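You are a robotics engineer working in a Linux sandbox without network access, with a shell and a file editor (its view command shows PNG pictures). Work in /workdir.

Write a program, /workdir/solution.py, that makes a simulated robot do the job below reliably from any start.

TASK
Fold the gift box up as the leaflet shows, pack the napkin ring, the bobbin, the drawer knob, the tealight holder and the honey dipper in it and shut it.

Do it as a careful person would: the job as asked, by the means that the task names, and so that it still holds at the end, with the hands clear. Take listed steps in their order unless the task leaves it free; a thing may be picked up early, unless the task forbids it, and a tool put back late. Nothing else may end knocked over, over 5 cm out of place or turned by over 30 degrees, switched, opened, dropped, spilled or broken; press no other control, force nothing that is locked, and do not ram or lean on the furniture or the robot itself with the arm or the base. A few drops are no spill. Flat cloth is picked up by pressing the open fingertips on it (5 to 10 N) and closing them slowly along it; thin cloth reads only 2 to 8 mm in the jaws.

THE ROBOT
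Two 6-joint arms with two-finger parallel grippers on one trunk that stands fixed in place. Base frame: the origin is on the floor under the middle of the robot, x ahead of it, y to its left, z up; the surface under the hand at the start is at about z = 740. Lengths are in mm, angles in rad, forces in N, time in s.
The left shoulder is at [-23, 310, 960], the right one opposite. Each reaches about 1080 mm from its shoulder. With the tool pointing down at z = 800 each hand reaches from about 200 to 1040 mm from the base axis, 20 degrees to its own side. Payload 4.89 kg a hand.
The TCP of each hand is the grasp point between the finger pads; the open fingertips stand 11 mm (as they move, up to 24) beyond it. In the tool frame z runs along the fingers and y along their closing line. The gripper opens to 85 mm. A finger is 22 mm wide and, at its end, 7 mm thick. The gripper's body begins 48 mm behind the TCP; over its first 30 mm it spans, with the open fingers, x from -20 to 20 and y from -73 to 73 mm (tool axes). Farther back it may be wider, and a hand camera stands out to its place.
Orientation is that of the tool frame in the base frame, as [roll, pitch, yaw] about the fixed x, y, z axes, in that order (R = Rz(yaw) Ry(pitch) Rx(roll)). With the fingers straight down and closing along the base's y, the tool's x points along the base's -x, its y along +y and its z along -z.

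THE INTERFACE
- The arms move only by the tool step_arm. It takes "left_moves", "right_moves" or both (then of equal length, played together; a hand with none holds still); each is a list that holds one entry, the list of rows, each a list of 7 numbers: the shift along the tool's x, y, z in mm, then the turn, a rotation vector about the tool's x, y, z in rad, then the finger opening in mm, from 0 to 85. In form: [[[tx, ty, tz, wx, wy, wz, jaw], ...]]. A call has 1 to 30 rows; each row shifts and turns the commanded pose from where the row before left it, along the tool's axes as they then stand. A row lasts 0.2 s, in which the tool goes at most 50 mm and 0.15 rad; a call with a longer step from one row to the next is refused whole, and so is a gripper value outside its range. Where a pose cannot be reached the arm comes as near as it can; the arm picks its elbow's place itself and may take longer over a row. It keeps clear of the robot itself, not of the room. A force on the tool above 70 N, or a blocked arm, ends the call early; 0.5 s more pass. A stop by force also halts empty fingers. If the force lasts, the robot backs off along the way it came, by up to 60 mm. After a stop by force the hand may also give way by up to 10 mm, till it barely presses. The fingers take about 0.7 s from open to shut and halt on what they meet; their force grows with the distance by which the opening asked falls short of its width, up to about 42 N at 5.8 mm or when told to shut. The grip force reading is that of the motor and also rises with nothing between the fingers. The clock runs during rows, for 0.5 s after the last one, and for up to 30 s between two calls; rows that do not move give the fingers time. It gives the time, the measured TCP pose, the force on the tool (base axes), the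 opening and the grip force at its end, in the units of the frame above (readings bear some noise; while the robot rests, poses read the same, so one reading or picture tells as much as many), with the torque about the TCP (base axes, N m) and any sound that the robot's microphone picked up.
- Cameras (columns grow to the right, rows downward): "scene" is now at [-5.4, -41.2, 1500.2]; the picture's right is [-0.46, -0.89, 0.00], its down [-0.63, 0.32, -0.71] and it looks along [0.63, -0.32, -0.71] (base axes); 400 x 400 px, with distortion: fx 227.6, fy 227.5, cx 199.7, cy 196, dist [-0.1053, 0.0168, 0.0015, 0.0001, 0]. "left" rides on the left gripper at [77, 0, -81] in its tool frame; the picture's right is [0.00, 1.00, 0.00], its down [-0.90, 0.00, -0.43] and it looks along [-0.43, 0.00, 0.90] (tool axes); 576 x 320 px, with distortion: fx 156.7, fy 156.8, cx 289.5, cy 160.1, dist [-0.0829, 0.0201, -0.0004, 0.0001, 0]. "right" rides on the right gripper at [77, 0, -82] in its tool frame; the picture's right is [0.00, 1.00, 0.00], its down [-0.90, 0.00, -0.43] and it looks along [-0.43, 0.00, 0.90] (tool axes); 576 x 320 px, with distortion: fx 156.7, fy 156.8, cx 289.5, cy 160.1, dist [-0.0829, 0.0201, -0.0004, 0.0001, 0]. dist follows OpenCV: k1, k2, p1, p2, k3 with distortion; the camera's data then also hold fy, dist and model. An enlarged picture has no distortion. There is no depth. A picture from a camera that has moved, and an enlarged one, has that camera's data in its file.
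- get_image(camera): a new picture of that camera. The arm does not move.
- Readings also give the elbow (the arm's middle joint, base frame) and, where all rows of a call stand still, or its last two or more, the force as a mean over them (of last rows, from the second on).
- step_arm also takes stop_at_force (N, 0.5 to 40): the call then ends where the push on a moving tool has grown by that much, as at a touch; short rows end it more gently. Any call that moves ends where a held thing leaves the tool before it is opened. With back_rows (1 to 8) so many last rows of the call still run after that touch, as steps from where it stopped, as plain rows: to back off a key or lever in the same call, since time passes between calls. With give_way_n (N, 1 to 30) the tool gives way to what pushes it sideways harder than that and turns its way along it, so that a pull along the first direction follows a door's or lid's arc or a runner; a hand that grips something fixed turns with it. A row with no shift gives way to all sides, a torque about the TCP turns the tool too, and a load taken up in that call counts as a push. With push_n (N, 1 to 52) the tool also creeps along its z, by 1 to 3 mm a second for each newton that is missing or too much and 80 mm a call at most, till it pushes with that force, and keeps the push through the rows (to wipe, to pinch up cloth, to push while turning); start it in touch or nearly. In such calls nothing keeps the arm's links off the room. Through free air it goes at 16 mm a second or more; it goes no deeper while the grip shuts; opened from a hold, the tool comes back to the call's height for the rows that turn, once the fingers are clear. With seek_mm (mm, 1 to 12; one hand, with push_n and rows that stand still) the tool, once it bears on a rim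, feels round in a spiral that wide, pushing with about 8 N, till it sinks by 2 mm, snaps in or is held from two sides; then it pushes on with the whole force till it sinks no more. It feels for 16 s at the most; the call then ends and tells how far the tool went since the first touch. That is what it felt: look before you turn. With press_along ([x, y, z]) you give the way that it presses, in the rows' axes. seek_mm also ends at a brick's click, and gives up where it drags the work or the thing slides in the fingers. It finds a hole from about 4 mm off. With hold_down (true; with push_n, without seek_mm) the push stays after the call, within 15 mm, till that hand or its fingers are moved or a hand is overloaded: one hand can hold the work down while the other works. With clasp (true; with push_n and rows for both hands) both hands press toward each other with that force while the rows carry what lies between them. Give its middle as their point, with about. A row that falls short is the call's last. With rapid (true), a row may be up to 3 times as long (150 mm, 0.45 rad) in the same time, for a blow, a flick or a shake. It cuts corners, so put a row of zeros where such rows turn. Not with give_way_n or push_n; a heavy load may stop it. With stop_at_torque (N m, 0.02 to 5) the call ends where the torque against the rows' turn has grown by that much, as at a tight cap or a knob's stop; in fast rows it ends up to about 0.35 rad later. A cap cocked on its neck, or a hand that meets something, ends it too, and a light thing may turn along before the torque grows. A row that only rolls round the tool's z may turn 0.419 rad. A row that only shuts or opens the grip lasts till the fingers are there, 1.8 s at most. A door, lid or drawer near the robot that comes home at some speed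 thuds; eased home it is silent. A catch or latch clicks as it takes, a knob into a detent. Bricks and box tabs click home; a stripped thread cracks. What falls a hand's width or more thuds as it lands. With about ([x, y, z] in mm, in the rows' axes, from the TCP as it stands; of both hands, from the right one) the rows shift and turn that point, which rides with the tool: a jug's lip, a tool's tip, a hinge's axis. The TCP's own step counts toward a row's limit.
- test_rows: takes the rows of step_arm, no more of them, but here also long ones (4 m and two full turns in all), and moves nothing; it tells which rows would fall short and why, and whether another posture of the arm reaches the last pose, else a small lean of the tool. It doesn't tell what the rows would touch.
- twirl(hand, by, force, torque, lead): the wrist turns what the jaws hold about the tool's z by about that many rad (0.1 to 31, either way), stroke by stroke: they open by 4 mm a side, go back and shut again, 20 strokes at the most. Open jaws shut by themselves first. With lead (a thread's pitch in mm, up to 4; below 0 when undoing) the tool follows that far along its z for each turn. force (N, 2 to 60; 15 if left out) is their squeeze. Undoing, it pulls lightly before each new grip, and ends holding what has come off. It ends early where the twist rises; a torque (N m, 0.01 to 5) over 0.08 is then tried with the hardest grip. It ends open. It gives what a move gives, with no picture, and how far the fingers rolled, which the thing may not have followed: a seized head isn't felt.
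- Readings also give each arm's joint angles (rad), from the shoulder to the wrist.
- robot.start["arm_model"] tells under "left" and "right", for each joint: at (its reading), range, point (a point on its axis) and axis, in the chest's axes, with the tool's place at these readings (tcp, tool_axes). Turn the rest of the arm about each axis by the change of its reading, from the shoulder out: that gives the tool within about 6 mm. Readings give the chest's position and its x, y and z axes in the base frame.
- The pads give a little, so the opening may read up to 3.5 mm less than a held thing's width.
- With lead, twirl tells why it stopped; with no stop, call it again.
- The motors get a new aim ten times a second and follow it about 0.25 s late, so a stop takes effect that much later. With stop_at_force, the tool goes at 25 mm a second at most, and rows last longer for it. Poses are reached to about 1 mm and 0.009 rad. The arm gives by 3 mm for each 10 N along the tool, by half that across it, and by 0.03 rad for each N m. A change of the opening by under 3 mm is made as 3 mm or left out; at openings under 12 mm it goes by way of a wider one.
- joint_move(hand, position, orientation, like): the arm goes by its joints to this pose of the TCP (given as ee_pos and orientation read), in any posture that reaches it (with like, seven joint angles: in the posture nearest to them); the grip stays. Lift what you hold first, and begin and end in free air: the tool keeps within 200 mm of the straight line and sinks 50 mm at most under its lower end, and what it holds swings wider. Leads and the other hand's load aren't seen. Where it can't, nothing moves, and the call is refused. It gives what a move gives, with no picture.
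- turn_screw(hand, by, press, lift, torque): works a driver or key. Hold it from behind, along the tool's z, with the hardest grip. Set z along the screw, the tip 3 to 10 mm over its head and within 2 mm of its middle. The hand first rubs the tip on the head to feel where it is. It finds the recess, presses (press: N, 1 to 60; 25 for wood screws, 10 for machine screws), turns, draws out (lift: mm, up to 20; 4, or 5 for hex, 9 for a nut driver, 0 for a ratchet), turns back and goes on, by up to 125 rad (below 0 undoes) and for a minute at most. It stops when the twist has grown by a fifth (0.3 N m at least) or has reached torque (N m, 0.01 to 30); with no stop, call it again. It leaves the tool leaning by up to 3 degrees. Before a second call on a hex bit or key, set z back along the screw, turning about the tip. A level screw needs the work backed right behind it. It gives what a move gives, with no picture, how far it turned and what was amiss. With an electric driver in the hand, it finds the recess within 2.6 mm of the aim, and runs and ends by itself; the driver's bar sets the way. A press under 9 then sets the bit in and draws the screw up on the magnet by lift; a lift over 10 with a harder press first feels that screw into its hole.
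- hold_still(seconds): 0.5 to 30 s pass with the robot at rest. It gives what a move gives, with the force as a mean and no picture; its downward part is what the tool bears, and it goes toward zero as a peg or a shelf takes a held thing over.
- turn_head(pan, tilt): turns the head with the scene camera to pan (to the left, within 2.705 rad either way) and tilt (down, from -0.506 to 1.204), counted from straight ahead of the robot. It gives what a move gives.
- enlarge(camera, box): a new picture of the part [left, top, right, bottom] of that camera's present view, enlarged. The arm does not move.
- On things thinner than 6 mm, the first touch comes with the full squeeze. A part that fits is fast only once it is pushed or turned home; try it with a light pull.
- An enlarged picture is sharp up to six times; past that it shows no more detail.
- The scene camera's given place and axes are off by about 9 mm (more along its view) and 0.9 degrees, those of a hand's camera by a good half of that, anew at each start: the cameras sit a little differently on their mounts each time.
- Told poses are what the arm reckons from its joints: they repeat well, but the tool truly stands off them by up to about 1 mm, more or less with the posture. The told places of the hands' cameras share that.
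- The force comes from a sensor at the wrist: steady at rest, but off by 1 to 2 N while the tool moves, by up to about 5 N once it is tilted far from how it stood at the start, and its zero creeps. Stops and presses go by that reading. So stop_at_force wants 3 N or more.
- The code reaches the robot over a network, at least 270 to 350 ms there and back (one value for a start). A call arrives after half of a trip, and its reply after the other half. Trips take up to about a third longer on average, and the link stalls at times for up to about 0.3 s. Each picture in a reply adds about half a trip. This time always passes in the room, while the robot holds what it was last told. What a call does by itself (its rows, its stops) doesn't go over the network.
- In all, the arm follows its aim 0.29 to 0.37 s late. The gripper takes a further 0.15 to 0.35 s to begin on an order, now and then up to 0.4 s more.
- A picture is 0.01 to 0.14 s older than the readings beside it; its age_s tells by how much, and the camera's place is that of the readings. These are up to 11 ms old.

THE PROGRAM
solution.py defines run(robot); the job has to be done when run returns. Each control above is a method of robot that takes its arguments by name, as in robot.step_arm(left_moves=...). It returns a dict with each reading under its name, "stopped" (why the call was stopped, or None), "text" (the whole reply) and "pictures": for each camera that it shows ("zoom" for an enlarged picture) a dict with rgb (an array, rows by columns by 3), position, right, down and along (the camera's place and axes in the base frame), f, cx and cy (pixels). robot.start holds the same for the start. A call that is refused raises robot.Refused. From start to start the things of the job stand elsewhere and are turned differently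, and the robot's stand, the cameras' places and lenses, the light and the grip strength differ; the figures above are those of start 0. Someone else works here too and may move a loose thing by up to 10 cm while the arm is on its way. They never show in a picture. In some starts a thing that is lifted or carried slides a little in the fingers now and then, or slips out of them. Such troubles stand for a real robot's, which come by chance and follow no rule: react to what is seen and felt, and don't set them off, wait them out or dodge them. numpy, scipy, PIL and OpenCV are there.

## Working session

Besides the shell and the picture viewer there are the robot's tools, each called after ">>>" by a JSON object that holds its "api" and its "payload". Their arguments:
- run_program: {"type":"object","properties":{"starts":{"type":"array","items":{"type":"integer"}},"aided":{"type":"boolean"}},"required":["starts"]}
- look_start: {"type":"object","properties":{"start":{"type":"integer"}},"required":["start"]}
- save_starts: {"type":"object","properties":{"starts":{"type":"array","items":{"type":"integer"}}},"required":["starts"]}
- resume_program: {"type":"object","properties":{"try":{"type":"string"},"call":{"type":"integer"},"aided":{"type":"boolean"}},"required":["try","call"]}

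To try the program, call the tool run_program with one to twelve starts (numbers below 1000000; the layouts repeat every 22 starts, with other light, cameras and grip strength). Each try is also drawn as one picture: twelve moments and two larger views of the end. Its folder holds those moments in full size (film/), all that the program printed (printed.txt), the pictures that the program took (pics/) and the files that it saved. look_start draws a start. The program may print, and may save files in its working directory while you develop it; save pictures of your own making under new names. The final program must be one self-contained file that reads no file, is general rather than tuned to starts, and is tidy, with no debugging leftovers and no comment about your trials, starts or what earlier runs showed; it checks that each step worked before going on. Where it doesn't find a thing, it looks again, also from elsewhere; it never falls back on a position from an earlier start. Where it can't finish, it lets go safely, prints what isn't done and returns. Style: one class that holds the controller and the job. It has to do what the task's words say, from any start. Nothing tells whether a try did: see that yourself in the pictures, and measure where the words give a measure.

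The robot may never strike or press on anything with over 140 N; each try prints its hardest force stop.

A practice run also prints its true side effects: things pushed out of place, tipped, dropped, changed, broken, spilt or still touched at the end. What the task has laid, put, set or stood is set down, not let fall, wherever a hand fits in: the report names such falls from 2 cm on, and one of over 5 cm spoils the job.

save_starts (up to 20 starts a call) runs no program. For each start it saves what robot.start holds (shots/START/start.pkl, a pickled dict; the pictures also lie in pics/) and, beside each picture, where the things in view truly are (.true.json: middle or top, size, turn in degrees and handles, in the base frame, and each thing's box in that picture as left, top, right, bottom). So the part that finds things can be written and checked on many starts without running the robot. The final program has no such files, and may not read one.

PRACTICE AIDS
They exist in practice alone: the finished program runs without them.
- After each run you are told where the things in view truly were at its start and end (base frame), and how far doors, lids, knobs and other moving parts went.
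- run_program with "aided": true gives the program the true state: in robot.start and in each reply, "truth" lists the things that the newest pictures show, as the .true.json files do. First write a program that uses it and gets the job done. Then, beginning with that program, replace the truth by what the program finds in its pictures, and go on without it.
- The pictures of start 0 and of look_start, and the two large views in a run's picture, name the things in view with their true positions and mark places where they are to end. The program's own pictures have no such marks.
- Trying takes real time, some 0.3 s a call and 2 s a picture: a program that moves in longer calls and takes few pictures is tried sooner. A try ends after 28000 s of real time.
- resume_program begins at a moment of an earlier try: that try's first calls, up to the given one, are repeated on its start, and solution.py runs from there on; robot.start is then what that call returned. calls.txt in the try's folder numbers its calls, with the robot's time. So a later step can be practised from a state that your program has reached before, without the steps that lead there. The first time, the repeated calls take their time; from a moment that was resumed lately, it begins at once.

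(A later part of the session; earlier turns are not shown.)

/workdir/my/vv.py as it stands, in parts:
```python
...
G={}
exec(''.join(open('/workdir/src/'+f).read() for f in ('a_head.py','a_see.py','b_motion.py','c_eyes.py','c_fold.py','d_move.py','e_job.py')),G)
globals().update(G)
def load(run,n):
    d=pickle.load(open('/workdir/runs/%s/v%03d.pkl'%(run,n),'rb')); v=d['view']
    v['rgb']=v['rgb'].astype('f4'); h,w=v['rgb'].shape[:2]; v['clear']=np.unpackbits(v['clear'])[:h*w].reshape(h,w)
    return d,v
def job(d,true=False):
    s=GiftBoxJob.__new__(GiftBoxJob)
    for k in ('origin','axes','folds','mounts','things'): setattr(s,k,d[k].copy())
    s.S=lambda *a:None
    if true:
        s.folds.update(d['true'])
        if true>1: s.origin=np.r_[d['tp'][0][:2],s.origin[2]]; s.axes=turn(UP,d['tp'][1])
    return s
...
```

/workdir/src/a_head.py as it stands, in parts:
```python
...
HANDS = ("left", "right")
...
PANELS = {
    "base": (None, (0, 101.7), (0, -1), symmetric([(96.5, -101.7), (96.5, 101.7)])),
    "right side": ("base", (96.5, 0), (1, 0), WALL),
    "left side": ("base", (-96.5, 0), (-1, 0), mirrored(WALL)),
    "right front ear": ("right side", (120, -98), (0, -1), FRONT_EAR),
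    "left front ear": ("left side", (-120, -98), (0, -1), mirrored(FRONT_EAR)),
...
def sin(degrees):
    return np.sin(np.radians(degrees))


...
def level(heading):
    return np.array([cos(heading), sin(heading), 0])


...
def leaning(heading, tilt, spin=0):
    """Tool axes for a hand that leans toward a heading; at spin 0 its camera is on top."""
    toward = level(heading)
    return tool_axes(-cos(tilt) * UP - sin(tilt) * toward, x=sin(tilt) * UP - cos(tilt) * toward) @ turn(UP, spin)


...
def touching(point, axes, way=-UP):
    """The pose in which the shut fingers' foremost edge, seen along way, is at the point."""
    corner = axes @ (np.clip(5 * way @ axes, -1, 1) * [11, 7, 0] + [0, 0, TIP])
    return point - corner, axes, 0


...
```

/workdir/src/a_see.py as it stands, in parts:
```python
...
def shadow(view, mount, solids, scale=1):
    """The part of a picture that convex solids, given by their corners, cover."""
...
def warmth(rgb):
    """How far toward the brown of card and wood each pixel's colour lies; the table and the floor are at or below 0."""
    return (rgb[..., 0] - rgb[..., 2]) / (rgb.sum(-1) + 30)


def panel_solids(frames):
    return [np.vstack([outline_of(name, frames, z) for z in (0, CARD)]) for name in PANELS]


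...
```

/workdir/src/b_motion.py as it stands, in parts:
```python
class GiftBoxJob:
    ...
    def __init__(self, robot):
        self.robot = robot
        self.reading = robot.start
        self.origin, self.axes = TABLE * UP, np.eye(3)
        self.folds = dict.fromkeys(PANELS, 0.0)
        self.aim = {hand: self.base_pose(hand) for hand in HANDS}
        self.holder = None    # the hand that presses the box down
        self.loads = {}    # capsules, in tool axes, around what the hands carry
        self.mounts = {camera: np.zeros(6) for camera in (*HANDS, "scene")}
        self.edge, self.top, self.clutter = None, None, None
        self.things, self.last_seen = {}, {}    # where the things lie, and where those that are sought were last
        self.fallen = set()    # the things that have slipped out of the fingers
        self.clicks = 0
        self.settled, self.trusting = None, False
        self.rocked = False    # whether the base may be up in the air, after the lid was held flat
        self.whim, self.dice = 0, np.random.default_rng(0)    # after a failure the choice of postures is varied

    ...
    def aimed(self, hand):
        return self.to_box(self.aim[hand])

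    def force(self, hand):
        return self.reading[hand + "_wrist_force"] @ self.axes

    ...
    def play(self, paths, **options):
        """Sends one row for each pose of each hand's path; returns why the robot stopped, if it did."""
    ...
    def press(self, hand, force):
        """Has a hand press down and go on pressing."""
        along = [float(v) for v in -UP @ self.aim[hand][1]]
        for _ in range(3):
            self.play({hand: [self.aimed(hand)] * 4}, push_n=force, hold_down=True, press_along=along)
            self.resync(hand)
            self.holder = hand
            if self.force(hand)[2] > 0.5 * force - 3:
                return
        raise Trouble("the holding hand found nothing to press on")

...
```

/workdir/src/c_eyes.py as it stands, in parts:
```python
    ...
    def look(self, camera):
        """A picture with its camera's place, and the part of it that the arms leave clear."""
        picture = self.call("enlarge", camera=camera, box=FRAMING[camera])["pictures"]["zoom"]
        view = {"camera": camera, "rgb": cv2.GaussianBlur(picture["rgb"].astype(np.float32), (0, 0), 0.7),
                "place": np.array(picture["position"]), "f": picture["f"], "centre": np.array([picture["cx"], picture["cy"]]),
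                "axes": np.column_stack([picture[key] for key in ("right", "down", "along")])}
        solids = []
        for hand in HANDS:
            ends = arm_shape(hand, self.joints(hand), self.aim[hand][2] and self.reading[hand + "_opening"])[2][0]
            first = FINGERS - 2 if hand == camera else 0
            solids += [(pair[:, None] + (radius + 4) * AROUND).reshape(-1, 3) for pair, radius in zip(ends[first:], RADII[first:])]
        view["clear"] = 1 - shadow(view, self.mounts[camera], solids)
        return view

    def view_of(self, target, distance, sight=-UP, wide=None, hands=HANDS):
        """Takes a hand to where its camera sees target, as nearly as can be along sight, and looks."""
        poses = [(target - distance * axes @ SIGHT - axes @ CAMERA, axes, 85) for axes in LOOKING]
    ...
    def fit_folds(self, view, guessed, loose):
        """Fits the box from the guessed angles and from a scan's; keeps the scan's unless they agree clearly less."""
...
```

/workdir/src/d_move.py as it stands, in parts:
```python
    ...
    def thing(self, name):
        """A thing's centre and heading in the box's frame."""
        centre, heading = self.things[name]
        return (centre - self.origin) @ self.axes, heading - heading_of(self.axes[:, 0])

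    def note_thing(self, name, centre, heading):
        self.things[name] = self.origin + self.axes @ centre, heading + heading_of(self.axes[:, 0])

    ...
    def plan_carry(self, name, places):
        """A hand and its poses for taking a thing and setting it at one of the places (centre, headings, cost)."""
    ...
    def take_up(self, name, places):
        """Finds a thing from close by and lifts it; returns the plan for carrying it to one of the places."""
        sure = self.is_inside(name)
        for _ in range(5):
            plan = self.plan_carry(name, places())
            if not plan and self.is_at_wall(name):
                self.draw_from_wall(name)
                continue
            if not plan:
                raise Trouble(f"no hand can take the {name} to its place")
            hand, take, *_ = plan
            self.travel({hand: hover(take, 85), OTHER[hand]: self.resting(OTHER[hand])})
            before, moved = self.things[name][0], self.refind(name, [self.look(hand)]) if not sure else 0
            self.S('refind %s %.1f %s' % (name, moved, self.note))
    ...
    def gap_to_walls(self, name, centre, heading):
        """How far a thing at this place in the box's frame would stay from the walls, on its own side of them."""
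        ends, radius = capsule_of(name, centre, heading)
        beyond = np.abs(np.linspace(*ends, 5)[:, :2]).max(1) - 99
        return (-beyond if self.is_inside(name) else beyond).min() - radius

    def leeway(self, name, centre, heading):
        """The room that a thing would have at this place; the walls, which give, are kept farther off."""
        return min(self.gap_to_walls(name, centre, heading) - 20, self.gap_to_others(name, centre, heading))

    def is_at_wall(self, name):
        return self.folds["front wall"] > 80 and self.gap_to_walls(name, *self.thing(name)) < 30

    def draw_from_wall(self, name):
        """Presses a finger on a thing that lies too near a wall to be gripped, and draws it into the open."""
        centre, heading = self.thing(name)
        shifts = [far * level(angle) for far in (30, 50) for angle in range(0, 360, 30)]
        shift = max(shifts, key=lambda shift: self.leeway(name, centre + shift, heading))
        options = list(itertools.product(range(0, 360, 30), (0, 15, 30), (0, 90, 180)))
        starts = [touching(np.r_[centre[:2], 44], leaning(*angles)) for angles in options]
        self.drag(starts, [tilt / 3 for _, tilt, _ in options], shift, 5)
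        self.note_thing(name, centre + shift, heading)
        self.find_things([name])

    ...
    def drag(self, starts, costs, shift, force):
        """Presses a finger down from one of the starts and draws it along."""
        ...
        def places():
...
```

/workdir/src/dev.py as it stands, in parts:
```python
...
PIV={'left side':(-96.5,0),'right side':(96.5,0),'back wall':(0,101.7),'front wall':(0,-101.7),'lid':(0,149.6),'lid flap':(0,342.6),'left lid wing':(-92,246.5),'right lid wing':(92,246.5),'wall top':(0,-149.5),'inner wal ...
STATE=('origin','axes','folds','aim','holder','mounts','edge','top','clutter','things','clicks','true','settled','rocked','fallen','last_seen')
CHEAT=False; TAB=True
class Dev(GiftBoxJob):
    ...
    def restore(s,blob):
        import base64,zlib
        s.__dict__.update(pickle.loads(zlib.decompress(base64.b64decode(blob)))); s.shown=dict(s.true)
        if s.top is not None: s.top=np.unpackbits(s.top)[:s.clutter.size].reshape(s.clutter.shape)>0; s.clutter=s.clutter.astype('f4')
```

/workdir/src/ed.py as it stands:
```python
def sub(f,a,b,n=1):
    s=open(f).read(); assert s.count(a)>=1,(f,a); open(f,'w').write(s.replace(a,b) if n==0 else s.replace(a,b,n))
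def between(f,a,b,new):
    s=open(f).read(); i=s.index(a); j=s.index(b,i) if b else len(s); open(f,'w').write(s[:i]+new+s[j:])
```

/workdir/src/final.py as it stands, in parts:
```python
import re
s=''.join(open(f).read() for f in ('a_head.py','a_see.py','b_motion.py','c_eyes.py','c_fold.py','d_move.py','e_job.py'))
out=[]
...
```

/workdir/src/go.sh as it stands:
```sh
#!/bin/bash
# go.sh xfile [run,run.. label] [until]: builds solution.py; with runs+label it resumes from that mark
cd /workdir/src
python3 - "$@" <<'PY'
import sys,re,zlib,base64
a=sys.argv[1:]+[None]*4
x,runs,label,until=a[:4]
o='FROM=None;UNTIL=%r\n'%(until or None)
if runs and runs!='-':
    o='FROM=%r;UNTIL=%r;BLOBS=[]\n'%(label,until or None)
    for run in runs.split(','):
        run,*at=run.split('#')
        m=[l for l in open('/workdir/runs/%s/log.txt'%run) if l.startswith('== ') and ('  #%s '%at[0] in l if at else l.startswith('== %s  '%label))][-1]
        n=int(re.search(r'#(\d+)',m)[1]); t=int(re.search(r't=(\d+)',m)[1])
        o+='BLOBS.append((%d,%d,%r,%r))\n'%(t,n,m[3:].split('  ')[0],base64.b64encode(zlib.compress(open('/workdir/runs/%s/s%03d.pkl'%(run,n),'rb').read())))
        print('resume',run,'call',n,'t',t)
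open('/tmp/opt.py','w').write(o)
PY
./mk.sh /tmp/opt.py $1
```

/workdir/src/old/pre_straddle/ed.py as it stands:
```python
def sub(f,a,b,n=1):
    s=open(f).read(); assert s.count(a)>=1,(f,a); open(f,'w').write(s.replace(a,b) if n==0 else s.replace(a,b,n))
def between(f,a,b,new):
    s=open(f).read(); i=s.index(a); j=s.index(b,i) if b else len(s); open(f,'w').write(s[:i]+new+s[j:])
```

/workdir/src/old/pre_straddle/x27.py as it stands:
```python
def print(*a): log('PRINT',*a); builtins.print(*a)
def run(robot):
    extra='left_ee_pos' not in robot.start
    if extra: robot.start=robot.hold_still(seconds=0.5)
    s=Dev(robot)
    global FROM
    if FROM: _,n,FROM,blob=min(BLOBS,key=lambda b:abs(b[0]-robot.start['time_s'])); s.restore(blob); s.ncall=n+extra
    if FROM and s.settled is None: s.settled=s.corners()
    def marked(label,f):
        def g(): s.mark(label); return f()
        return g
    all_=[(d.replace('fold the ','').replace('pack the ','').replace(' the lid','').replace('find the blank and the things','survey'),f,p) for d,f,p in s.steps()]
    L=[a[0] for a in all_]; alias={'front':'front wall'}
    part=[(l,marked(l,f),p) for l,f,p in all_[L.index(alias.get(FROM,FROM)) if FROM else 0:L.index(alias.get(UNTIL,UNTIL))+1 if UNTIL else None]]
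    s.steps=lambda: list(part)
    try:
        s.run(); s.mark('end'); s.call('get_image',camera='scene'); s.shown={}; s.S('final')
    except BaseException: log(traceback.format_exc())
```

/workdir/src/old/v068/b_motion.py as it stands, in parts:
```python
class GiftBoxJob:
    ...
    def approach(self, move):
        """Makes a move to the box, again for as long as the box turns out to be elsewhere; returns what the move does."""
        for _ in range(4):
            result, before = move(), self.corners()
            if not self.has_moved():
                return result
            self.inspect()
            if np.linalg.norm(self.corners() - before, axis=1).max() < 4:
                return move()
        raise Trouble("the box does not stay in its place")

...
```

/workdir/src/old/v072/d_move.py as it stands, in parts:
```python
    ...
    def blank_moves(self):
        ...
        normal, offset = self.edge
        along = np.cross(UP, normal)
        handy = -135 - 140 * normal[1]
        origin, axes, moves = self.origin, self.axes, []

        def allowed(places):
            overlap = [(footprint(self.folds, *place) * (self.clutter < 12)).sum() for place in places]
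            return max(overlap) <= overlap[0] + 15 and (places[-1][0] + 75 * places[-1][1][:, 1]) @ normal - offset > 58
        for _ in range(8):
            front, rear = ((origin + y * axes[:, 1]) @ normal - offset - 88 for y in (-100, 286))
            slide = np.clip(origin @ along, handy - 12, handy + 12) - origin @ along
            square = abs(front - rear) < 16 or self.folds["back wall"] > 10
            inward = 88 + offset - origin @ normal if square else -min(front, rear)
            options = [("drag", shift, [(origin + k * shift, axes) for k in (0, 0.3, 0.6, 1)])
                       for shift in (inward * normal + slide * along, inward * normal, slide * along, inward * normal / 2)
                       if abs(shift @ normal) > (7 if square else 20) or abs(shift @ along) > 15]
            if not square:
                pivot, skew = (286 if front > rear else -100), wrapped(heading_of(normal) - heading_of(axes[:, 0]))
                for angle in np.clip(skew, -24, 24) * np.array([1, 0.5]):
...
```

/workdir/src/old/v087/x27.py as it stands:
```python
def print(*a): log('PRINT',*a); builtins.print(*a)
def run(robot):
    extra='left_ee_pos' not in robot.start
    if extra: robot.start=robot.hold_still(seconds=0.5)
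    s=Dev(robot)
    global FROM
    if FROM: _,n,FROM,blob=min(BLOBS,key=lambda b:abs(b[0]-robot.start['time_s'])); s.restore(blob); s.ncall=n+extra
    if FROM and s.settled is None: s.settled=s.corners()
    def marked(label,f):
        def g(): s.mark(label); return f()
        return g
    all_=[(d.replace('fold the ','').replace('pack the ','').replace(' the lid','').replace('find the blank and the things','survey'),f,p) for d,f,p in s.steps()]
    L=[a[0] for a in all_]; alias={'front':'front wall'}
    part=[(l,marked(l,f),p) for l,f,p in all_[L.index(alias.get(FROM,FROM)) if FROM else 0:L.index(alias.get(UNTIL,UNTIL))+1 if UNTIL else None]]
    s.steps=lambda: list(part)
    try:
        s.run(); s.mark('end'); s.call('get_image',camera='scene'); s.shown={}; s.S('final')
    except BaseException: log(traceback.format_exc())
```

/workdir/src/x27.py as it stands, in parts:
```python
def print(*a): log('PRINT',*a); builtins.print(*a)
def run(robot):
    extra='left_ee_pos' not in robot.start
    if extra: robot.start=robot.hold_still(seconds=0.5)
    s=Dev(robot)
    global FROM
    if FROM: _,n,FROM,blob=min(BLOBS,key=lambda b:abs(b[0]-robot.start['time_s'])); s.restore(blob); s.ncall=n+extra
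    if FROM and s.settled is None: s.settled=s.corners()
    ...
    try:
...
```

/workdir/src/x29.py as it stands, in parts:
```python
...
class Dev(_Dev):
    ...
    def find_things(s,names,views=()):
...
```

```bash
cd /workdir/src; PYTHONPATH=. python3 - <<'E'
from ed import *
sub('a_see.py','''def panel_solids(frames):''','''def white_balance(view):
    """Gains that take a camera's colour cast out, given a wide view, whose coolest part is the table's grey top."""
    lit = (view["clear"] > 0) & (view["rgb"].sum(-1) > 110)
    cast = np.percentile(warmth(view["rgb"])[lit], 5) + 0.028
    return np.exp(1.6 * cast * np.array([-1, 0, 1])).astype(np.float32)


def panel_solids(frames):''')
sub('c_eyes.py','''        view["clear"] = 1 - shadow(view, self.mounts[camera], solids)
''','''        view["clear"] = 1 - shadow(view, self.mounts[camera], solids)
        if camera not in self.gains:
            self.gains[camera] = white_balance(view)
        view["rgb"] *= self.gains[camera]
''')
sub('b_motion.py','''        self.edge, self.top, self.clutter = None, None, None
''','''        self.gains = {}    # for each camera's red, green and blue
        self.edge, self.top, self.clutter = None, None, None
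''')
sub('dev.py',"'rocked','fallen','last_seen')","'rocked','fallen','last_seen','gains')")
E
cd /workdir/my; cat > wb.py <<'E'
from vv import *
np.set_printoptions(precision=2,suppress=True)
run='097_start600014'
g={}
for n in (1,2,3):
    d,v=load(run,n); g[v['camera']]=white_balance(v); print(v['camera'],g[v['camera']])
for n,name in ((69,'right side'),(73,'right side'),(84,'left side'),(95,'left side')):
  for bal in (0,1):
    d,v=load(run,n); s=job(d,2)
    if bal: v['rgb']*=g[v['camera']]
    gs={name:93,**{e:-42 for e in PANELS if PANELS[e][0]==name}}; s.folds.update(gs)
    r=s.fit_folds(v,gs,set(gs)); print(n,bal,round(r,2),{k:round(s.folds[k]) for k in gs})
E
python3 wb.py; cd ../runs; for d in 097_start600010 097_start600011; do echo "## $d"; grep -nE "PRINT|^pressing|^dragged|^set |^lifted|^refind|^down|stopped" $d/log.txt | sed -n '/DROPPED honey/,$p' | cut -c1-170 | head -42; done
```

```text
scene [1. 1. 1.]
left [0.87 1.   1.15]
right [0.98 1.   1.02]
69 0 0 {'right side': 39, 'right front ear': 12, 'right back ear': 6}
69 1 0.75 {'right side': 97, 'right front ear': -42, 'right back ear': -43}
73 0 0.87 {'right side': 97, 'right front ear': -45, 'right back ear': -43}
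73 1 0.92 {'right side': 97, 'right front ear': -45, 'right back ear': -43}
84 0 0.6 {'left side': 30, 'left front ear': 18, 'left back ear': 13}
84 1 0.76 {'left side': 95, 'left front ear': -44, 'left back ear': -44}
95 0 0.6 {'left side': 34, 'left front ear': 18, 'left back ear': 11}
95 1 0.76 {'left side': 96, 'left front ear': -45, 'left back ear': -44}
## 097_start600010
180:PRINT DROPPED honey dipper out [   9.6 -124.3]
184:PRINT sought honey dipper [  19.1 -119.9   13. ] true [  19.2 -119.1   11. ] tilt 36
185:PRINT Trying again: the honey dipper slipped out of the fingers.
191:PRINT sought honey dipper [  17.6 -119.2   13. ] true [  19.  -118.9   11. ] tilt 36
192:PRINT DRAW honey dipper
194:pressing #265 671.7 hold0 d[ 1. -1.] 0.1 
195:dragged  #266 673.6 R [  17.3 -173.6   52.8] F [0 0 0] j0 d[ 1. -1.] 0.1 
199:PRINT sought honey dipper [  17.9 -120.    13. ] true [  18.7 -119.1   11. ] tilt 36
200:PRINT DRAW honey dipper
202:pressing #276 687.8 hold0 d[ 0.6 -1.2] 0.2 
203:dragged  #277 689.7 R [  18.3 -173.8   51.7] F [0 0 0] j0 d[ 0.6 -1.2] 0.2 
207:PRINT sought honey dipper [  18.8 -120.    13. ] true [  18.9 -118.9   11. ] tilt 36
208:PRINT DRAW honey dipper
212:PRINT Trying again: the box is not where it was.
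219:PRINT sought honey dipper [  19.  -119.6   13. ] true [  19.1 -118.6   11. ] tilt 36
220:PRINT DRAW honey dipper
222:pressing #295 724.4 hold0 d[ 1.1 -0.8] 0.1 
223:dragged  #296 726.4 L [  19.7 -173.5   47.7] F [ 0  0 -1] j0 d[ 1.1 -0.8] 0.1 
227:PRINT sought honey dipper [  18.3 -120.2   13. ] true [  19.1 -118.8   11. ] tilt 36
228:PRINT DRAW honey dipper
230:pressing #306 744.5 hold-0 d[ 1.2 -1. ] 0.1 
231:dragged  #307 746.4 R [  17.5 -174.7   51.5] F [0 0 0] j0 d[ 1.2 -1. ] 0.1 
235:PRINT sought honey dipper [  18.6 -119.9   13. ] true [  18.6 -119.    11. ] tilt 36
236:PRINT DRAW honey dipper
238:pressing #317 760.8 hold0 d[ 0.4 -1.2] 0.2 
239:dragged  #318 762.7 R [  18.2 -173.7   52. ] F [0 0 0] j0 d[ 0.4 -1.2] 0.2 
243:PRINT sought honey dipper [  17.  -120.5   13. ] true [  18.3 -119.1   11. ] tilt 36
244:PRINT DRAW honey dipper
246:pressing #328 777.2 hold0 d[ 0.1 -1.2] 0.2 
247:dragged  #329 779.1 R [  19.4 -174.    51.6] F [1 0 0] j0 d[ 0.1 -1.2] 0.2 
252:PRINT sought honey dipper [  17.9 -120.4   13. ] true [  18.7 -119.1   11. ] tilt 36
253:PRINT DRAW honey dipper
255:pressing #339 795.1 hold0 d[ 0.5 -1.3] 0.2 
256:dragged  #340 797.0 R [  17.2 -174.7   52.3] F [1 0 0] j0 d[ 0.5 -1.3] 0.2 
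260:PRINT sought honey dipper [  15. -120.   13.] true [  16.5 -117.7   11. ] tilt 36
261:PRINT Trying again: the honey dipper could not be taken up.
267:PRINT sought honey dipper [  18.3 -118.6   13. ] true [  19.1 -118.7   11. ] tilt 36
268:PRINT DRAW honey dipper
270:pressing #358 827.7 hold0 d[ 1.  -0.9] 0.2 
271:dragged  #359 829.6 R [  19.1 -173.2   52.1] F [0 0 0] j0 d[ 1.  -0.9] 0.2 
275:PRINT sought honey dipper [  15.5 -120.    13. ] true [  16.3 -118.    11. ] tilt 36
276:PRINT DRAW honey dipper
## 097_start600011
173:PRINT DROPPED honey dipper front [-19.9 -74.6]
177:PRINT sought honey dipper [-19.8 -70.9  13. ] true [-19.5 -72.1  14. ] tilt 36
178:PRINT Trying again: the honey dipper slipped out of the fingers.
181:PRINT DRAW honey dipper
183:pressing #251 716.1 hold-0 d[-0.3  0.1] -0.1 
184:dragged  #252 717.9 L [ -5.6 -40.7  53.3] F [0 1 0] j0 d[-0.3  0.1] -0.1 
188:PRINT sought honey dipper [-19.5 -69.5  13. ] true [-20.  -72.3  14. ] tilt 36
189:PRINT DRAW honey dipper
191:pressing #262 733.6 hold-0 d[-0.6 -0.1] -0.0 
192:dragged  #263 735.5 L [ -4.4 -38.6  53.4] F [0 0 0] j0 d[-0.6 -0.1] -0.0 
196:PRINT sought honey dipper [-19.8 -68.8  13. ] true [-20.  -72.3  14. ] tilt 36
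197:PRINT DRAW honey dipper
199:pressing #273 751.9 hold-0 d[-0.7 -0.1] -0.0 
200:dragged  #274 753.8 L [ -4.9 -38.3  53.9] F [0 1 0] j0 d[-0.7 -0.1] -0.0 
204:PRINT sought honey dipper [-20.  -68.7  13. ] true [-19.7 -72.3  14. ] tilt 36
205:PRINT DRAW honey dipper
207:pressing #284 769.0 hold0 d[-0.4 -0.1] -0.0 
208:dragged  #285 771.3 L [  3.2 -21.9  51.1] F [0 1 0] j0 d[-0.4 -0.1] -0.0 
212:PRINT sought honey dipper [-20.1 -70.2  13. ] true [-19.9 -72.4  14. ] tilt 36
213:PRINT DRAW honey dipper
215:pressing #295 786.5 hold-0 d[-0.5 -0.2] -0.0 
216:dragged  #296 788.9 L [  4.6 -22.9  48.5] F [0 0 0] j0 d[-0.5 -0.2] -0.0 
220:PRINT sought honey dipper [-19.4 -69.2  13. ] true [-19.9 -72.3  14. ] tilt 36
221:PRINT Trying again: the honey dipper could not be taken up.
225:pressing #309 810.6 hold15 d[-0.8  0.2] -0.2 
226:dragged  #310 811.9 L [-5.7 -0.8 26.4] F [ 5  2 12] j0 d[-4.4 -0.3] -0.3 
231:PRINT DRAW honey dipper
234:pressing #318 827.8 hold1 d[-0.2  0.6] -0.2 
235:dragged  #319 829.6 R [ -2.  -39.3  52.9] F [1 0 0] j0 d[-0.2  0.6] -0.2 
240:PRINT sought honey dipper [-19.6 -69.9  13. ] true [-19.8 -72.1  14. ] tilt 36
241:PRINT DRAW honey dipper
243:pressing #329 847.8 hold1 d[-0.5 -0.3] -0.1 
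244:dragged  #330 849.6 L [ -7.4 -39.7  53.5] F [0 0 0] j0 d[-0.5 -0.3] -0.1 
248:PRINT sought honey dipper [-20.1 -69.9  13. ] true [-19.8 -71.9  14. ] tilt 36
249:PRINT DRAW honey dipper
251:pressing #340 864.4 hold0 d[-0.4 -0.1] -0.1 
252:dragged  #341 866.7 L [  3.  -24.1  51. ] F [0 1 0] j0 d[-0.4 -0.1] -0.1 
256:PRINT sought honey dipper [-19.9 -69.   13. ] true [-19.8 -72.1  14. ] tilt 36
257:PRINT DRAW honey dipper
259:pressing #351 882.0 hold-0 d[-0.5 -0.4] -0.1 
260:dragged  #352 883.7 L [ -5.3 -38.4  54. ] F [0 0 0] j0 d[-0.5 -0.4] -0.1 
264:PRINT sought honey dipper [-19.5 -69.7  13. ] true [-20.1 -71.5  14. ] tilt 36
```

```bash
cd /workdir/src; PYTHONPATH=. python3 - <<'E'
from ed import *
sub('b_motion.py','''        for _ in range(3):
            self.play({hand: [self.aimed(hand)] * 4}, push_n''','''        for _ in range(4):
            self.play({hand: [self.aimed(hand)] * 4}, push_n''')
sub('b_motion.py','''if self.force(hand)[2] > 0.5 * force - 3:''','''if self.force(hand)[2] > max(0.5 * force - 3, 2.5):''')
sub('dev.py','''s.shown=dict(s.true)
''','''s.shown=dict(s.true)
        if not s.gains: s.gains={c:np.ones(3,'f4') for c in (*HANDS,'scene')}
''')
E
for r in 10 11 13; do grep -E "^== honey" ../runs/097_start6000$r/log.txt | head -3; done; grep -nE "PRINT|^pressing|^dragged|^set |^lifted|^refind|^down|stopped" ../runs/097_start600013/log.txt | sed -n '/DROPPED honey/,$p' | cut -c1-170 | head -12
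```

```text
== honey dipper  #239 t=628 cpu=42
== honey dipper  #256 t=658 cpu=44
== honey dipper  #288 t=709 cpu=47
== honey dipper  #230 t=677 cpu=31
== honey dipper  #246 t=707 cpu=33
== honey dipper  #313 t=816 cpu=40
== honey dipper  #218 t=617 cpu=31
== honey dipper  #240 t=657 cpu=36
== honey dipper  #338 t=814 cpu=57
169:PRINT DROPPED honey dipper any [-61.4 -58.9]
176:PRINT sought honey dipper [-38.7 -64.7  13. ] true [-53.5 -59.3  40. ] tilt 27
177:PRINT Trying again: the honey dipper slipped out of the fingers.
180:PRINT DRAW honey dipper
182:pressing #245 665.7 hold5 d[-1.4 -0.1] -0.1 
183:dragged  #246 667.6 L [  4.4 -38.5  61.4] F [0 0 0] j0 d[-1.4 -0.1] -0.1 
193:PRINT sought honey dipper [-39.4 -64.3  13. ] true [-53.6 -59.6  40. ] tilt 26
194:PRINT DRAW honey dipper
197:pressing #266 701.1 hold7 d[-1.6 -0.2] -0.1 
198:dragged  #267 703.3 L [  3.3 -38.4  55.4] F [0 0 0] j0 d[-1.6 -0.2] -0.1 
206:PRINT sought honey dipper [-39.3 -64.1  13. ] true [-53.9 -59.8  40. ] tilt 26
207:PRINT DRAW honey dipper
```

```bash
cd /workdir/src; sed -i "s/^SEED,NDROP,KINDS=.*/SEED,NDROP,KINDS=3,0,('out','side','front','in','any')/" x29.py; ./go.sh "x29.py x27.py" '097_start600010#256,097_start600011#246' 'honey dipper' 'honey dipper'
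```

```text
resume 097_start600010 call 256 t 658
resume 097_start600011 call 246 t 707
```

>>> {"api": "resume_program", "payload": {"try": "097_start600010", "call": 256, "aided": true}}

```text
start 600010: the program ran to its end; ended at 802 s after 86 calls; force stops 0; side effects: none; picture: runs/098_start600010/film.png
truly, at the start (base frame, mm): gift box middle [618.0, -179.0, 741.0], turned 22.0 degrees; napkin ring middle [669.0, -522.0, 751.0], turned -101.0 degrees; gift box inside top [617.0, -178.0, 743.0], turned 22.0 degrees; bobbin middle [820.0, -598.0, 752.0], turned 119.0 degrees; drawer knob middle [853.0, -504.0, 752.0], turned -8.0 degrees; tealight holder middle [693.0, -419.0, 751.0], turned -27.0 degrees; honey dipper middle [586.0, -500.0, 751.0], turned 117.0 degrees; gift box back wall middle [571.0, -63.0, 741.0], turned to -0.0 degrees (shut 90.0, open 0.0); gift box left back ear middle [459.0, -108.0, 741.0], turned to 0.0 degrees (shut 90.0, open 0.0); gift box lid middle [526.0, 49.0, 741.0], turned to 0.0 degrees (shut 90.0, open 0.0); gift box right back ear middle [683.0, -18.0, 741.0], turned to 0.0 degrees (shut 90.0, open 0.0); gift box left lid wing middle [421.0, 11.0, 741.0], turned to 0.0 degrees (shut 90.0, open 0.0); gift box right lid wing middle [627.0, 94.0, 741.0], turned to 0.0 degrees (shut 90.0, open 0.0); gift box left side middle [506.0, -224.0, 741.0], turned to 0.0 degrees (shut 90.0, open 0.0); gift box right side middle [730.0, -134.0, 741.0], turned to 0.0 degrees (shut 90.0, open 0.0); gift box left front ear middle [553.0, -343.0, 741.0], turned to -0.0 degrees (shut 90.0, open 0.0)
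truly, at the end (base frame, mm): gift box middle [573.0, -151.0, 741.0], turned 4.0 degrees; napkin ring middle [669.0, -522.0, 751.0], turned -101.0 degrees; gift box inside top [573.0, -149.0, 743.0], turned 4.0 degrees; bobbin middle [820.0, -598.0, 752.0], turned 119.0 degrees; drawer knob middle [853.0, -504.0, 752.0], turned -8.0 degrees; tealight holder middle [693.0, -419.0, 751.0], turned -27.0 degrees; honey dipper middle [568.0, -83.0, 753.0], turned -175.0 degrees; vane middle [545.0, 483.0, 768.0], turned -90.0 degrees; vane middle [601.0, 483.0, 768.0], turned -90.0 degrees; vane hub middle [570.0, 655.0, 749.0], turned -90.0 degrees; vane middle [657.0, 483.0, 768.0], turned -90.0 degrees
truly, parts that move: gift box back wall turns from 90 (shut) to 0 (open) degrees: -0 at the start, -0 to 35.8 on the way, 35.8 at the end; gift box left back ear turns from 90 (shut) to 0 (open) degrees: 0 at the start, -76.1 to 156.9 on the way, 84.3 at the end; gift box lid turns from 90 (shut) to 0 (open) degrees: 0 at the start, -2.5 to 3.1 on the way, -0.6 at the end; gift box right back ear turns from 90 (shut) to 0 (open) degrees: 0 at the start, -78.3 to 157.5 on the way, 84.3 at the end; gift box left lid wing turns from 90 (shut) to 0 (open) degrees: 0 at the start, 0 to 172 on the way, 95.9 at the end; gift box right lid wing turns from 90 (shut) to 0 (open) degrees: 0 at the start, 0 to 172 on the way, 96.8 at the end; gift box left side turns from 90 (shut) to 0 (open) degrees: 0 at the start, 0 to 160 on the way, 89.1 at the end; gift box right side turns from 90 (shut) to 0 (open) degrees: 0 at the start, 0 to 160.7 on the way, 89.1 at the end
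Trying again: no hand can take the honey dipper to its place.
The box is folded, packed and shut.
```

>>> {"api": "resume_program", "payload": {"try": "097_start600011", "call": 246, "aided": true}}

```text
start 600011: the program ran to its end; ended at 955 s after 149 calls; force stops 0; side effects: honey dipper was dropped, not set down; honey dipper was let fall 7 cm into its place; picture: runs/099_start600011/film.png
truly, at the start (base frame, mm): gift box middle [699.0, 420.0, 742.0], turned 23.0 degrees; napkin ring middle [845.0, 39.0, 751.0], turned -7.0 degrees; gift box inside top [698.0, 421.0, 743.0], turned 23.0 degrees; bobbin middle [939.0, 270.0, 752.0], turned 171.0 degrees; drawer knob middle [973.0, 146.0, 752.0], turned -112.0 degrees; tealight holder middle [1026.0, 200.0, 751.0], turned -174.0 degrees; honey dipper middle [882.0, 130.0, 751.0], turned -31.0 degrees; gift box left back ear middle [539.0, 489.0, 742.0], turned to -0.0 degrees (shut 90.0, open 0.0); gift box left side middle [587.0, 373.0, 742.0], turned to -0.0 degrees (shut 90.0, open 0.0); gift box left lid wing middle [500.0, 608.0, 741.0], turned to 0.0 degrees (shut 90.0, open 0.0); gift box back wall middle [650.0, 536.0, 742.0], turned to -0.1 degrees (shut 90.0, open 0.0); gift box left front ear middle [636.0, 256.0, 742.0], turned to -0.0 degrees (shut 90.0, open 0.0); gift box lid middle [604.0, 647.0, 741.0], turned to 0.1 degrees (shut 90.0, open 0.0); gift box front wall middle [747.0, 304.0, 742.0], turned to -0.0 degrees (shut 90.0, open 0.0); gift box right back ear middle [762.0, 582.0, 742.0], turned to -0.0 degrees (shut 90.0, open 0.0); gift box wall top middle [757.0, 278.0, 742.0], turned to 0.0 degrees (shut 90.0, open 0.0)
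truly, at the end (base frame, mm): gift box middle [625.0, 313.0, 741.0], turned 46.0 degrees; napkin ring middle [845.0, 39.0, 751.0], turned -7.0 degrees; gift box inside top [624.0, 314.0, 743.0], turned 46.0 degrees; bobbin middle [939.0, 270.0, 752.0], turned 171.0 degrees; drawer knob middle [973.0, 146.0, 752.0], turned -112.0 degrees; tealight holder middle [1026.0, 200.0, 751.0], turned -174.0 degrees; honey dipper middle [656.0, 258.0, 753.0], turned 49.0 degrees; gift box lid flap middle [403.0, 526.0, 882.0], turned to 66.6 degrees (shut 90.0, open 0.0); gift box right lid wing middle [528.0, 530.0, 833.0], turned to 97.2 degrees (shut 90.0, open 0.0); gift box lid middle [462.0, 469.0, 815.0], turned to -1.8 degrees (shut 90.0, open 0.0); gift box left lid wing middle [404.0, 400.0, 833.0], turned to 97.6 degrees (shut 90.0, open 0.0); gift box back wall middle [537.0, 397.0, 754.0], turned to 31.6 degrees (shut 90.0, open 0.0); gift box right back ear middle [600.0, 433.0, 766.0], turned to 83.7 degrees (shut 90.0, open 0.0); gift box left back ear middle [504.0, 332.0, 766.0], turned to 83.7 degrees (shut 90.0, open 0.0)
truly, parts that move: gift box left back ear turns from 90 (shut) to 0 (open) degrees: -0 at the start, -75.2 to 160.2 on the way, 83.7 at the end; gift box left side turns from 90 (shut) to 0 (open) degrees: -0 at the start, -0 to 159.8 on the way, 89.1 at the end; gift box left lid wing turns from 90 (shut) to 0 (open) degrees: 0 at the start, 0 to 172 on the way, 97.6 at the end; gift box back wall turns from 90 (shut) to 0 (open) degrees: -0.1 at the start, -0.1 to 34.6 on the way, 31.6 at the end; gift box left front ear turns from 90 (shut) to 0 (open) degrees: -0 at the start, -75.2 to 142 on the way, 89.6 at the end; gift box lid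 turns from 90 (shut) to 0 (open) degrees: 0.1 at the start, -1.8 to 12 on the way, -1.8 at the end; gift box front wall turns from 90 (shut) to 0 (open) degrees: -0 at the start, -0 to 92.6 on the way, 89.4 at the end; gift box right back ear turns from 90 (shut) to 0 (open) degrees: -0 at the start, -78.8 to 160.2 on the way, 83.7 at the end
Trying again: the honey dipper could not be taken up.
Trying again: the honey dipper could not be taken up.
The box is folded, packed and shut.
```

```bash
cd /workdir/runs; for d in 098* 099*; do echo "## $d"; grep -nE "PRINT|^pressing|^dragged|^set |^lifted|^refind|^down|stopped|Error" $d/log.txt | cut -c1-170 | head -30; done
```

```text
## 098_start600010
2:PRINT DRAW honey dipper
4:pressing #264 672.2 hold5 d[0.6 1.2] -0.0 
5:dragged  #265 674.2 R [  18.5 -171.7   36.1] F [0 0 0] j0 d[0.6 1.2] -0.0 
9:PRINT sought honey dipper [  18.5 -122.4   13. ] true [  19.2 -125.5   10. ] tilt 72
10:PRINT DRAW honey dipper
13:pressing #277 694.9 hold5 d[ 1.2 -0.7] 0.3 
14:dragged  #278 696.8 L [  18.1 -176.7   36.4] F [ 0  1 -1] j0 d[ 1.2 -0.7] 0.3 
18:PRINT sought honey dipper [  17.7 -137.6   13. ] true [  18.6 -138.1    9. ] tilt 144
19:PRINT DRAW honey dipper
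21:pressing #291 719.8 hold5 d[ 0.8 -1.2] 0.1 
22:dragged  #292 721.7 R [  17.  -187.1   35.9] F [0 0 0] j0 d[ 0.8 -1.2] 0.1 
27:PRINT sought honey dipper [  18.4 -144.5   13. ] true [  18.7 -143.9    9. ] tilt 177
28:PRINT Trying again: no hand can take the honey dipper to its place.
34:PRINT sought honey dipper [  18.4 -143.5   13. ] true [  18.7 -144.2    9. ] tilt 177
35:PRINT DRAW honey dipper
37:pressing #312 751.9 hold9 d[ 1.2 -1.3] 0.1 
38:dragged  #313 753.8 R [  18.  -194.5   36.4] F [0 0 0] j0 d[ 1.2 -1.3] 0.1 
42:PRINT sought honey dipper [  19.2 -157.1   13. ] true [  19.8 -154.9   10. ] tilt 108
43:refind honey dipper 5.7 [0.48052309792854286] #320 763.0 R [  19.4 -158.4  111.8] F [ 0 -1  0] j47 d[ 1. -1.] 0.1 
44:refind honey dipper inf [] #322 765.4 R [  18.6 -155.4  111.9] F [ 1 -1  0] j47 d[ 1. -1.] 0.1 
48:PRINT sought honey dipper [  18.9 -155.    13. ] true [  19.6 -155.1   10. ] tilt 108
49:refind honey dipper 0.0 [0.4] #327 773.5 R [  19.6 -156.6  112. ] F [ 0 -1  0] j47 d[ 1.  -1.2] 0.1 
50:lifted   #330 780.3 R [  19.  -156.8  111.7] F [ 0 -1 -1] j14 d[ 1.  -1.2] 0.1 
52:down     #336 790.2 R [ 0.5 63.6 33.8] F [ 0 -1  1] j14 d[ 1.4 -1.1] 0.2 
54:set honey dipper [-1.3 -5.  -3. ] #339 796.0 R [ 53.   -0.3 152.7] F [0 0 0] j85 d[ 1.2 -1.2] 0.3 
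55:PRINT The box is folded, packed and shut.
## 099_start600011
2:PRINT DRAW honey dipper
4:pressing #253 719.8 hold3 d[-0.3  0.1] -0.1 
5:dragged  #254 721.6 L [ -4.9 -40.6  40.7] F [ 0  1 -1] j0 d[0.2 0.3] -0.1 
9:PRINT sought honey dipper [-20.1 -68.8  13. ] true [-19.6 -71.7  14. ] tilt 36
10:PRINT DRAW honey dipper
12:pressing #267 742.7 hold5 d[-0.5 -0. ] -0.0 
13:dragged  #268 744.9 L [  2.5 -21.3  37.2] F [0 1 0] j0 d[-0.4  0.1] 0.0 
17:PRINT sought honey dipper [-20.2 -69.   13. ] true [-20.1 -71.8  14. ] tilt 36
18:PRINT DRAW honey dipper
20:pressing #280 764.7 hold4 d[-0.8  0. ] -0.1 
21:dragged  #281 767.0 L [  5.3 -21.7  35.7] F [0 1 0] j0 d[-0.8  0. ] -0.1 
25:PRINT sought honey dipper [-19.9 -69.2  13. ] true [-19.7 -71.8  14. ] tilt 36
26:PRINT DRAW honey dipper
28:pressing #293 786.4 hold3 d[-0.5 -0. ] -0.0 
29:dragged  #294 788.3 L [ -5.7 -38.8  39.4] F [ 0  1 -1] j0 d[-0.5 -0. ] -0.0 
33:PRINT sought honey dipper [-20.1 -68.8  13. ] true [-19.8 -71.9  14. ] tilt 36
34:PRINT DRAW honey dipper
36:pressing #306 807.9 hold4 d[-0.6 -0.1] -0.0 
37:dragged  #307 810.2 L [  5.4 -21.3  35.8] F [0 1 0] j0 d[-0.6 -0.1] -0.0 
41:PRINT sought honey dipper [-19.9 -68.8  13. ] true [-20.1 -71.7  14. ] tilt 36
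42:PRINT Trying again: the honey dipper could not be taken up.
45:PRINT DRAW honey dipper
47:pressing #322 834.8 hold9 d[-0.8  0.3] -0.2 
48:dragged  #323 836.7 L [ -3.  -39.4  41.4] F [ 0  1 -1] j0 d[0.3 0.2] -0.2 
52:PRINT sought honey dipper [-20.5 -62.9  13. ] true [-19.7 -65.   13. ] tilt 72
53:PRINT DRAW honey dipper
55:pressing #335 855.8 hold8 d[-0.2  0.3] -0.2 
56:dragged  #336 858.1 L [  4.9 -19.7  38.7] F [ 0  0 -1] j0 d[6.6 5.4] 0.0 
60:PRINT sought honey dipper [-20.8 -57.4  13. ] true [-20.2 -58.2  13. ] tilt 108
61:PRINT DRAW honey dipper
```

```bash
cd /workdir/src; PYTHONPATH=. python3 - <<'E'
from ed import *
between('d_move.py','        shifts = [far * level(angle) for far in (30, 50)','        self.note_thing(name, centre + shift, heading)','''        way = max(range(0, 360, 15), key=lambda angle: self.leeway(name, centre + 25 * level(angle), heading))
        # A thing may roll under the finger, so the finger's broad way lies along the stroke and it starts well back.
        options = list(itertools.product((8, 4, 0), range(0, 360, 30), (0, 15, 30), (0, 180)))
        starts = [touching(np.r_[centre[:2], 44] - back * level(way), leaning(way + off, *rest)) for back, off, *rest in options]
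        shift = 45 * level(way)
        self.drag(starts, [tilt + 20 * abs(sin(off)) - 2 * back for back, off, tilt, _ in options], shift, 9)
''')
sub('d_move.py','''        self.note_thing(name, centre + shift, heading)
        self.find_things([name])''','''        self.note_thing(name, centre + shift / 2, heading)
        self.find_things([name])''')
sub('d_move.py','''        for _ in range(5):
            plan = self.plan_carry(name, places())
            if not plan and self.is_at_wall(name):''','''        for _ in range(8):
            plan = self.plan_carry(name, places())
            if not plan and self.is_at_wall(name):''')
sub('d_move.py','''self.gap_to_walls(name, *self.thing(name)) < 30''','''self.gap_to_walls(name, *self.thing(name)) < 45''')
E
./go.sh "x29.py x27.py" '097_start600010#256,097_start600011#246,097_start600013#240' 'honey dipper' 'honey dipper'
```

```text
resume 097_start600010 call 256 t 658
resume 097_start600011 call 246 t 707
resume 097_start600013 call 240 t 657
```

>>> {"api": "resume_program", "payload": {"try": "097_start600010", "call": 256, "aided": true}}

```text
start 600010: the program ran to its end; ended at 752 s after 50 calls; force stops 0; side effects: none; picture: runs/100_start600010/film.png
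truly, at the start (base frame, mm): gift box middle [618.0, -179.0, 741.0], turned 22.0 degrees; napkin ring middle [669.0, -522.0, 751.0], turned -101.0 degrees; gift box inside top [617.0, -178.0, 743.0], turned 22.0 degrees; bobbin middle [820.0, -598.0, 752.0], turned 119.0 degrees; drawer knob middle [853.0, -504.0, 752.0], turned -8.0 degrees; tealight holder middle [693.0, -419.0, 751.0], turned -27.0 degrees; honey dipper middle [586.0, -500.0, 751.0], turned 117.0 degrees; gift box back wall middle [571.0, -63.0, 741.0], turned to -0.0 degrees (shut 90.0, open 0.0); gift box left back ear middle [459.0, -108.0, 741.0], turned to 0.0 degrees (shut 90.0, open 0.0); gift box lid middle [526.0, 49.0, 741.0], turned to 0.0 degrees (shut 90.0, open 0.0); gift box right back ear middle [683.0, -18.0, 741.0], turned to 0.0 degrees (shut 90.0, open 0.0); gift box left lid wing middle [421.0, 11.0, 741.0], turned to 0.0 degrees (shut 90.0, open 0.0); gift box right lid wing middle [627.0, 94.0, 741.0], turned to 0.0 degrees (shut 90.0, open 0.0); gift box left side middle [506.0, -224.0, 741.0], turned to 0.0 degrees (shut 90.0, open 0.0); gift box right side middle [730.0, -134.0, 741.0], turned to 0.0 degrees (shut 90.0, open 0.0); gift box left front ear middle [553.0, -343.0, 741.0], turned to -0.0 degrees (shut 90.0, open 0.0)
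truly, at the end (base frame, mm): gift box middle [573.0, -150.0, 741.0], turned 4.0 degrees; napkin ring middle [669.0, -522.0, 751.0], turned -101.0 degrees; gift box inside top [573.0, -149.0, 743.0], turned 4.0 degrees; bobbin middle [820.0, -598.0, 752.0], turned 119.0 degrees; drawer knob middle [853.0, -504.0, 752.0], turned -8.0 degrees; tealight holder middle [693.0, -419.0, 751.0], turned -27.0 degrees; honey dipper middle [568.0, -83.0, 754.0], turned -175.0 degrees; vane middle [545.0, 483.0, 768.0], turned -90.0 degrees; vane middle [601.0, 483.0, 768.0], turned -90.0 degrees; vane hub middle [570.0, 655.0, 749.0], turned -90.0 degrees; vane middle [657.0, 483.0, 768.0], turned -90.0 degrees
truly, parts that move: gift box back wall turns from 90 (shut) to 0 (open) degrees: -0 at the start, -0 to 35.8 on the way, 35.8 at the end; gift box left back ear turns from 90 (shut) to 0 (open) degrees: 0 at the start, 0 to 84.3 on the way, 84.3 at the end; gift box lid turns from 90 (shut) to 0 (open) degrees: 0 at the start, -0.6 to 0 on the way, -0.6 at the end; gift box right back ear turns from 90 (shut) to 0 (open) degrees: 0 at the start, 0 to 84.3 on the way, 84.3 at the end; gift box left lid wing turns from 90 (shut) to 0 (open) degrees: 0 at the start, 0 to 95.9 on the way, 95.9 at the end; gift box right lid wing turns from 90 (shut) to 0 (open) degrees: 0 at the start, 0 to 96.8 on the way, 96.8 at the end; gift box left side turns from 90 (shut) to 0 (open) degrees: 0 at the start, 0 to 89.1 on the way, 89.1 at the end; gift box right side turns from 90 (shut) to 0 (open) degrees: 0 at the start, 0 to 89.1 on the way, 89.1 at the end
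Trying again: the box is not where it was.
The box is folded, packed and shut.
```

>>> {"api": "resume_program", "payload": {"try": "097_start600011", "call": 246, "aided": true}}

```text
start 600011: the program ran to its end; ended at 1038 s after 189 calls; force stops 0; side effects: none; picture: runs/101_start600011/film.png
truly, at the start (base frame, mm): gift box middle [699.0, 420.0, 742.0], turned 23.0 degrees; napkin ring middle [845.0, 39.0, 751.0], turned -7.0 degrees; gift box inside top [698.0, 421.0, 743.0], turned 23.0 degrees; bobbin middle [939.0, 270.0, 752.0], turned 171.0 degrees; drawer knob middle [973.0, 146.0, 752.0], turned -112.0 degrees; tealight holder middle [1026.0, 200.0, 751.0], turned -174.0 degrees; honey dipper middle [882.0, 130.0, 751.0], turned -31.0 degrees; gift box left back ear middle [539.0, 489.0, 742.0], turned to -0.0 degrees (shut 90.0, open 0.0); gift box left side middle [587.0, 373.0, 742.0], turned to -0.0 degrees (shut 90.0, open 0.0); gift box left lid wing middle [500.0, 608.0, 741.0], turned to 0.0 degrees (shut 90.0, open 0.0); gift box back wall middle [650.0, 536.0, 742.0], turned to -0.1 degrees (shut 90.0, open 0.0); gift box left front ear middle [636.0, 256.0, 742.0], turned to -0.0 degrees (shut 90.0, open 0.0); gift box lid middle [604.0, 647.0, 741.0], turned to 0.1 degrees (shut 90.0, open 0.0); gift box front wall middle [747.0, 304.0, 742.0], turned to -0.0 degrees (shut 90.0, open 0.0); gift box right back ear middle [762.0, 582.0, 742.0], turned to -0.0 degrees (shut 90.0, open 0.0); gift box wall top middle [757.0, 278.0, 742.0], turned to 0.0 degrees (shut 90.0, open 0.0)
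truly, at the end (base frame, mm): gift box middle [649.0, 398.0, 741.0], turned 43.0 degrees; napkin ring middle [845.0, 39.0, 751.0], turned -7.0 degrees; gift box inside top [648.0, 400.0, 743.0], turned 43.0 degrees; bobbin middle [939.0, 270.0, 752.0], turned 171.0 degrees; drawer knob middle [973.0, 146.0, 752.0], turned -112.0 degrees; tealight holder middle [1026.0, 200.0, 751.0], turned -174.0 degrees; honey dipper middle [614.0, 428.0, 752.0], turned -138.0 degrees; gift box lid flap middle [436.0, 626.0, 875.0], turned to 66.4 degrees (shut 90.0, open 0.0); gift box left lid wing middle [432.0, 499.0, 829.0], turned to 97.5 degrees (shut 90.0, open 0.0); gift box lid middle [493.0, 565.0, 811.0], turned to -1.9 degrees (shut 90.0, open 0.0); gift box right lid wing middle [562.0, 622.0, 829.0], turned to 97.0 degrees (shut 90.0, open 0.0); gift box left back ear middle [529.0, 424.0, 766.0], turned to 83.3 degrees (shut 90.0, open 0.0); gift box back wall middle [565.0, 488.0, 754.0], turned to 29.8 degrees (shut 90.0, open 0.0); gift box right back ear middle [631.0, 520.0, 766.0], turned to 83.3 degrees (shut 90.0, open 0.0); vane middle [225.0, 767.0, 768.0], turned -45.0 degrees; vane middle [185.0, 727.0, 768.0], turned -45.0 degrees
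truly, parts that move: gift box left back ear turns from 90 (shut) to 0 (open) degrees: -0 at the start, -0 to 84.2 on the way, 83.3 at the end; gift box left side turns from 90 (shut) to 0 (open) degrees: -0 at the start, -0 to 89.2 on the way, 89.2 at the end; gift box left lid wing turns from 90 (shut) to 0 (open) degrees: 0 at the start, 0 to 97.7 on the way, 97.5 at the end; gift box back wall turns from 90 (shut) to 0 (open) degrees: -0.1 at the start, -0.1 to 34.6 on the way, 29.8 at the end; gift box left front ear turns from 90 (shut) to 0 (open) degrees: -0 at the start, -0 to 89.6 on the way, 89.6 at the end; gift box lid turns from 90 (shut) to 0 (open) degrees: 0.1 at the start, -2 to 0.1 on the way, -1.9 at the end; gift box front wall turns from 90 (shut) to 0 (open) degrees: -0 at the start, -0 to 89.4 on the way, 89.4 at the end; gift box right back ear turns from 90 (shut) to 0 (open) degrees: -0 at the start, -0 to 84.2 on the way, 83.3 at the end
Trying again: not all the things are to be seen.
Trying again: not all the things are to be seen.
The box is folded, packed and shut.
```

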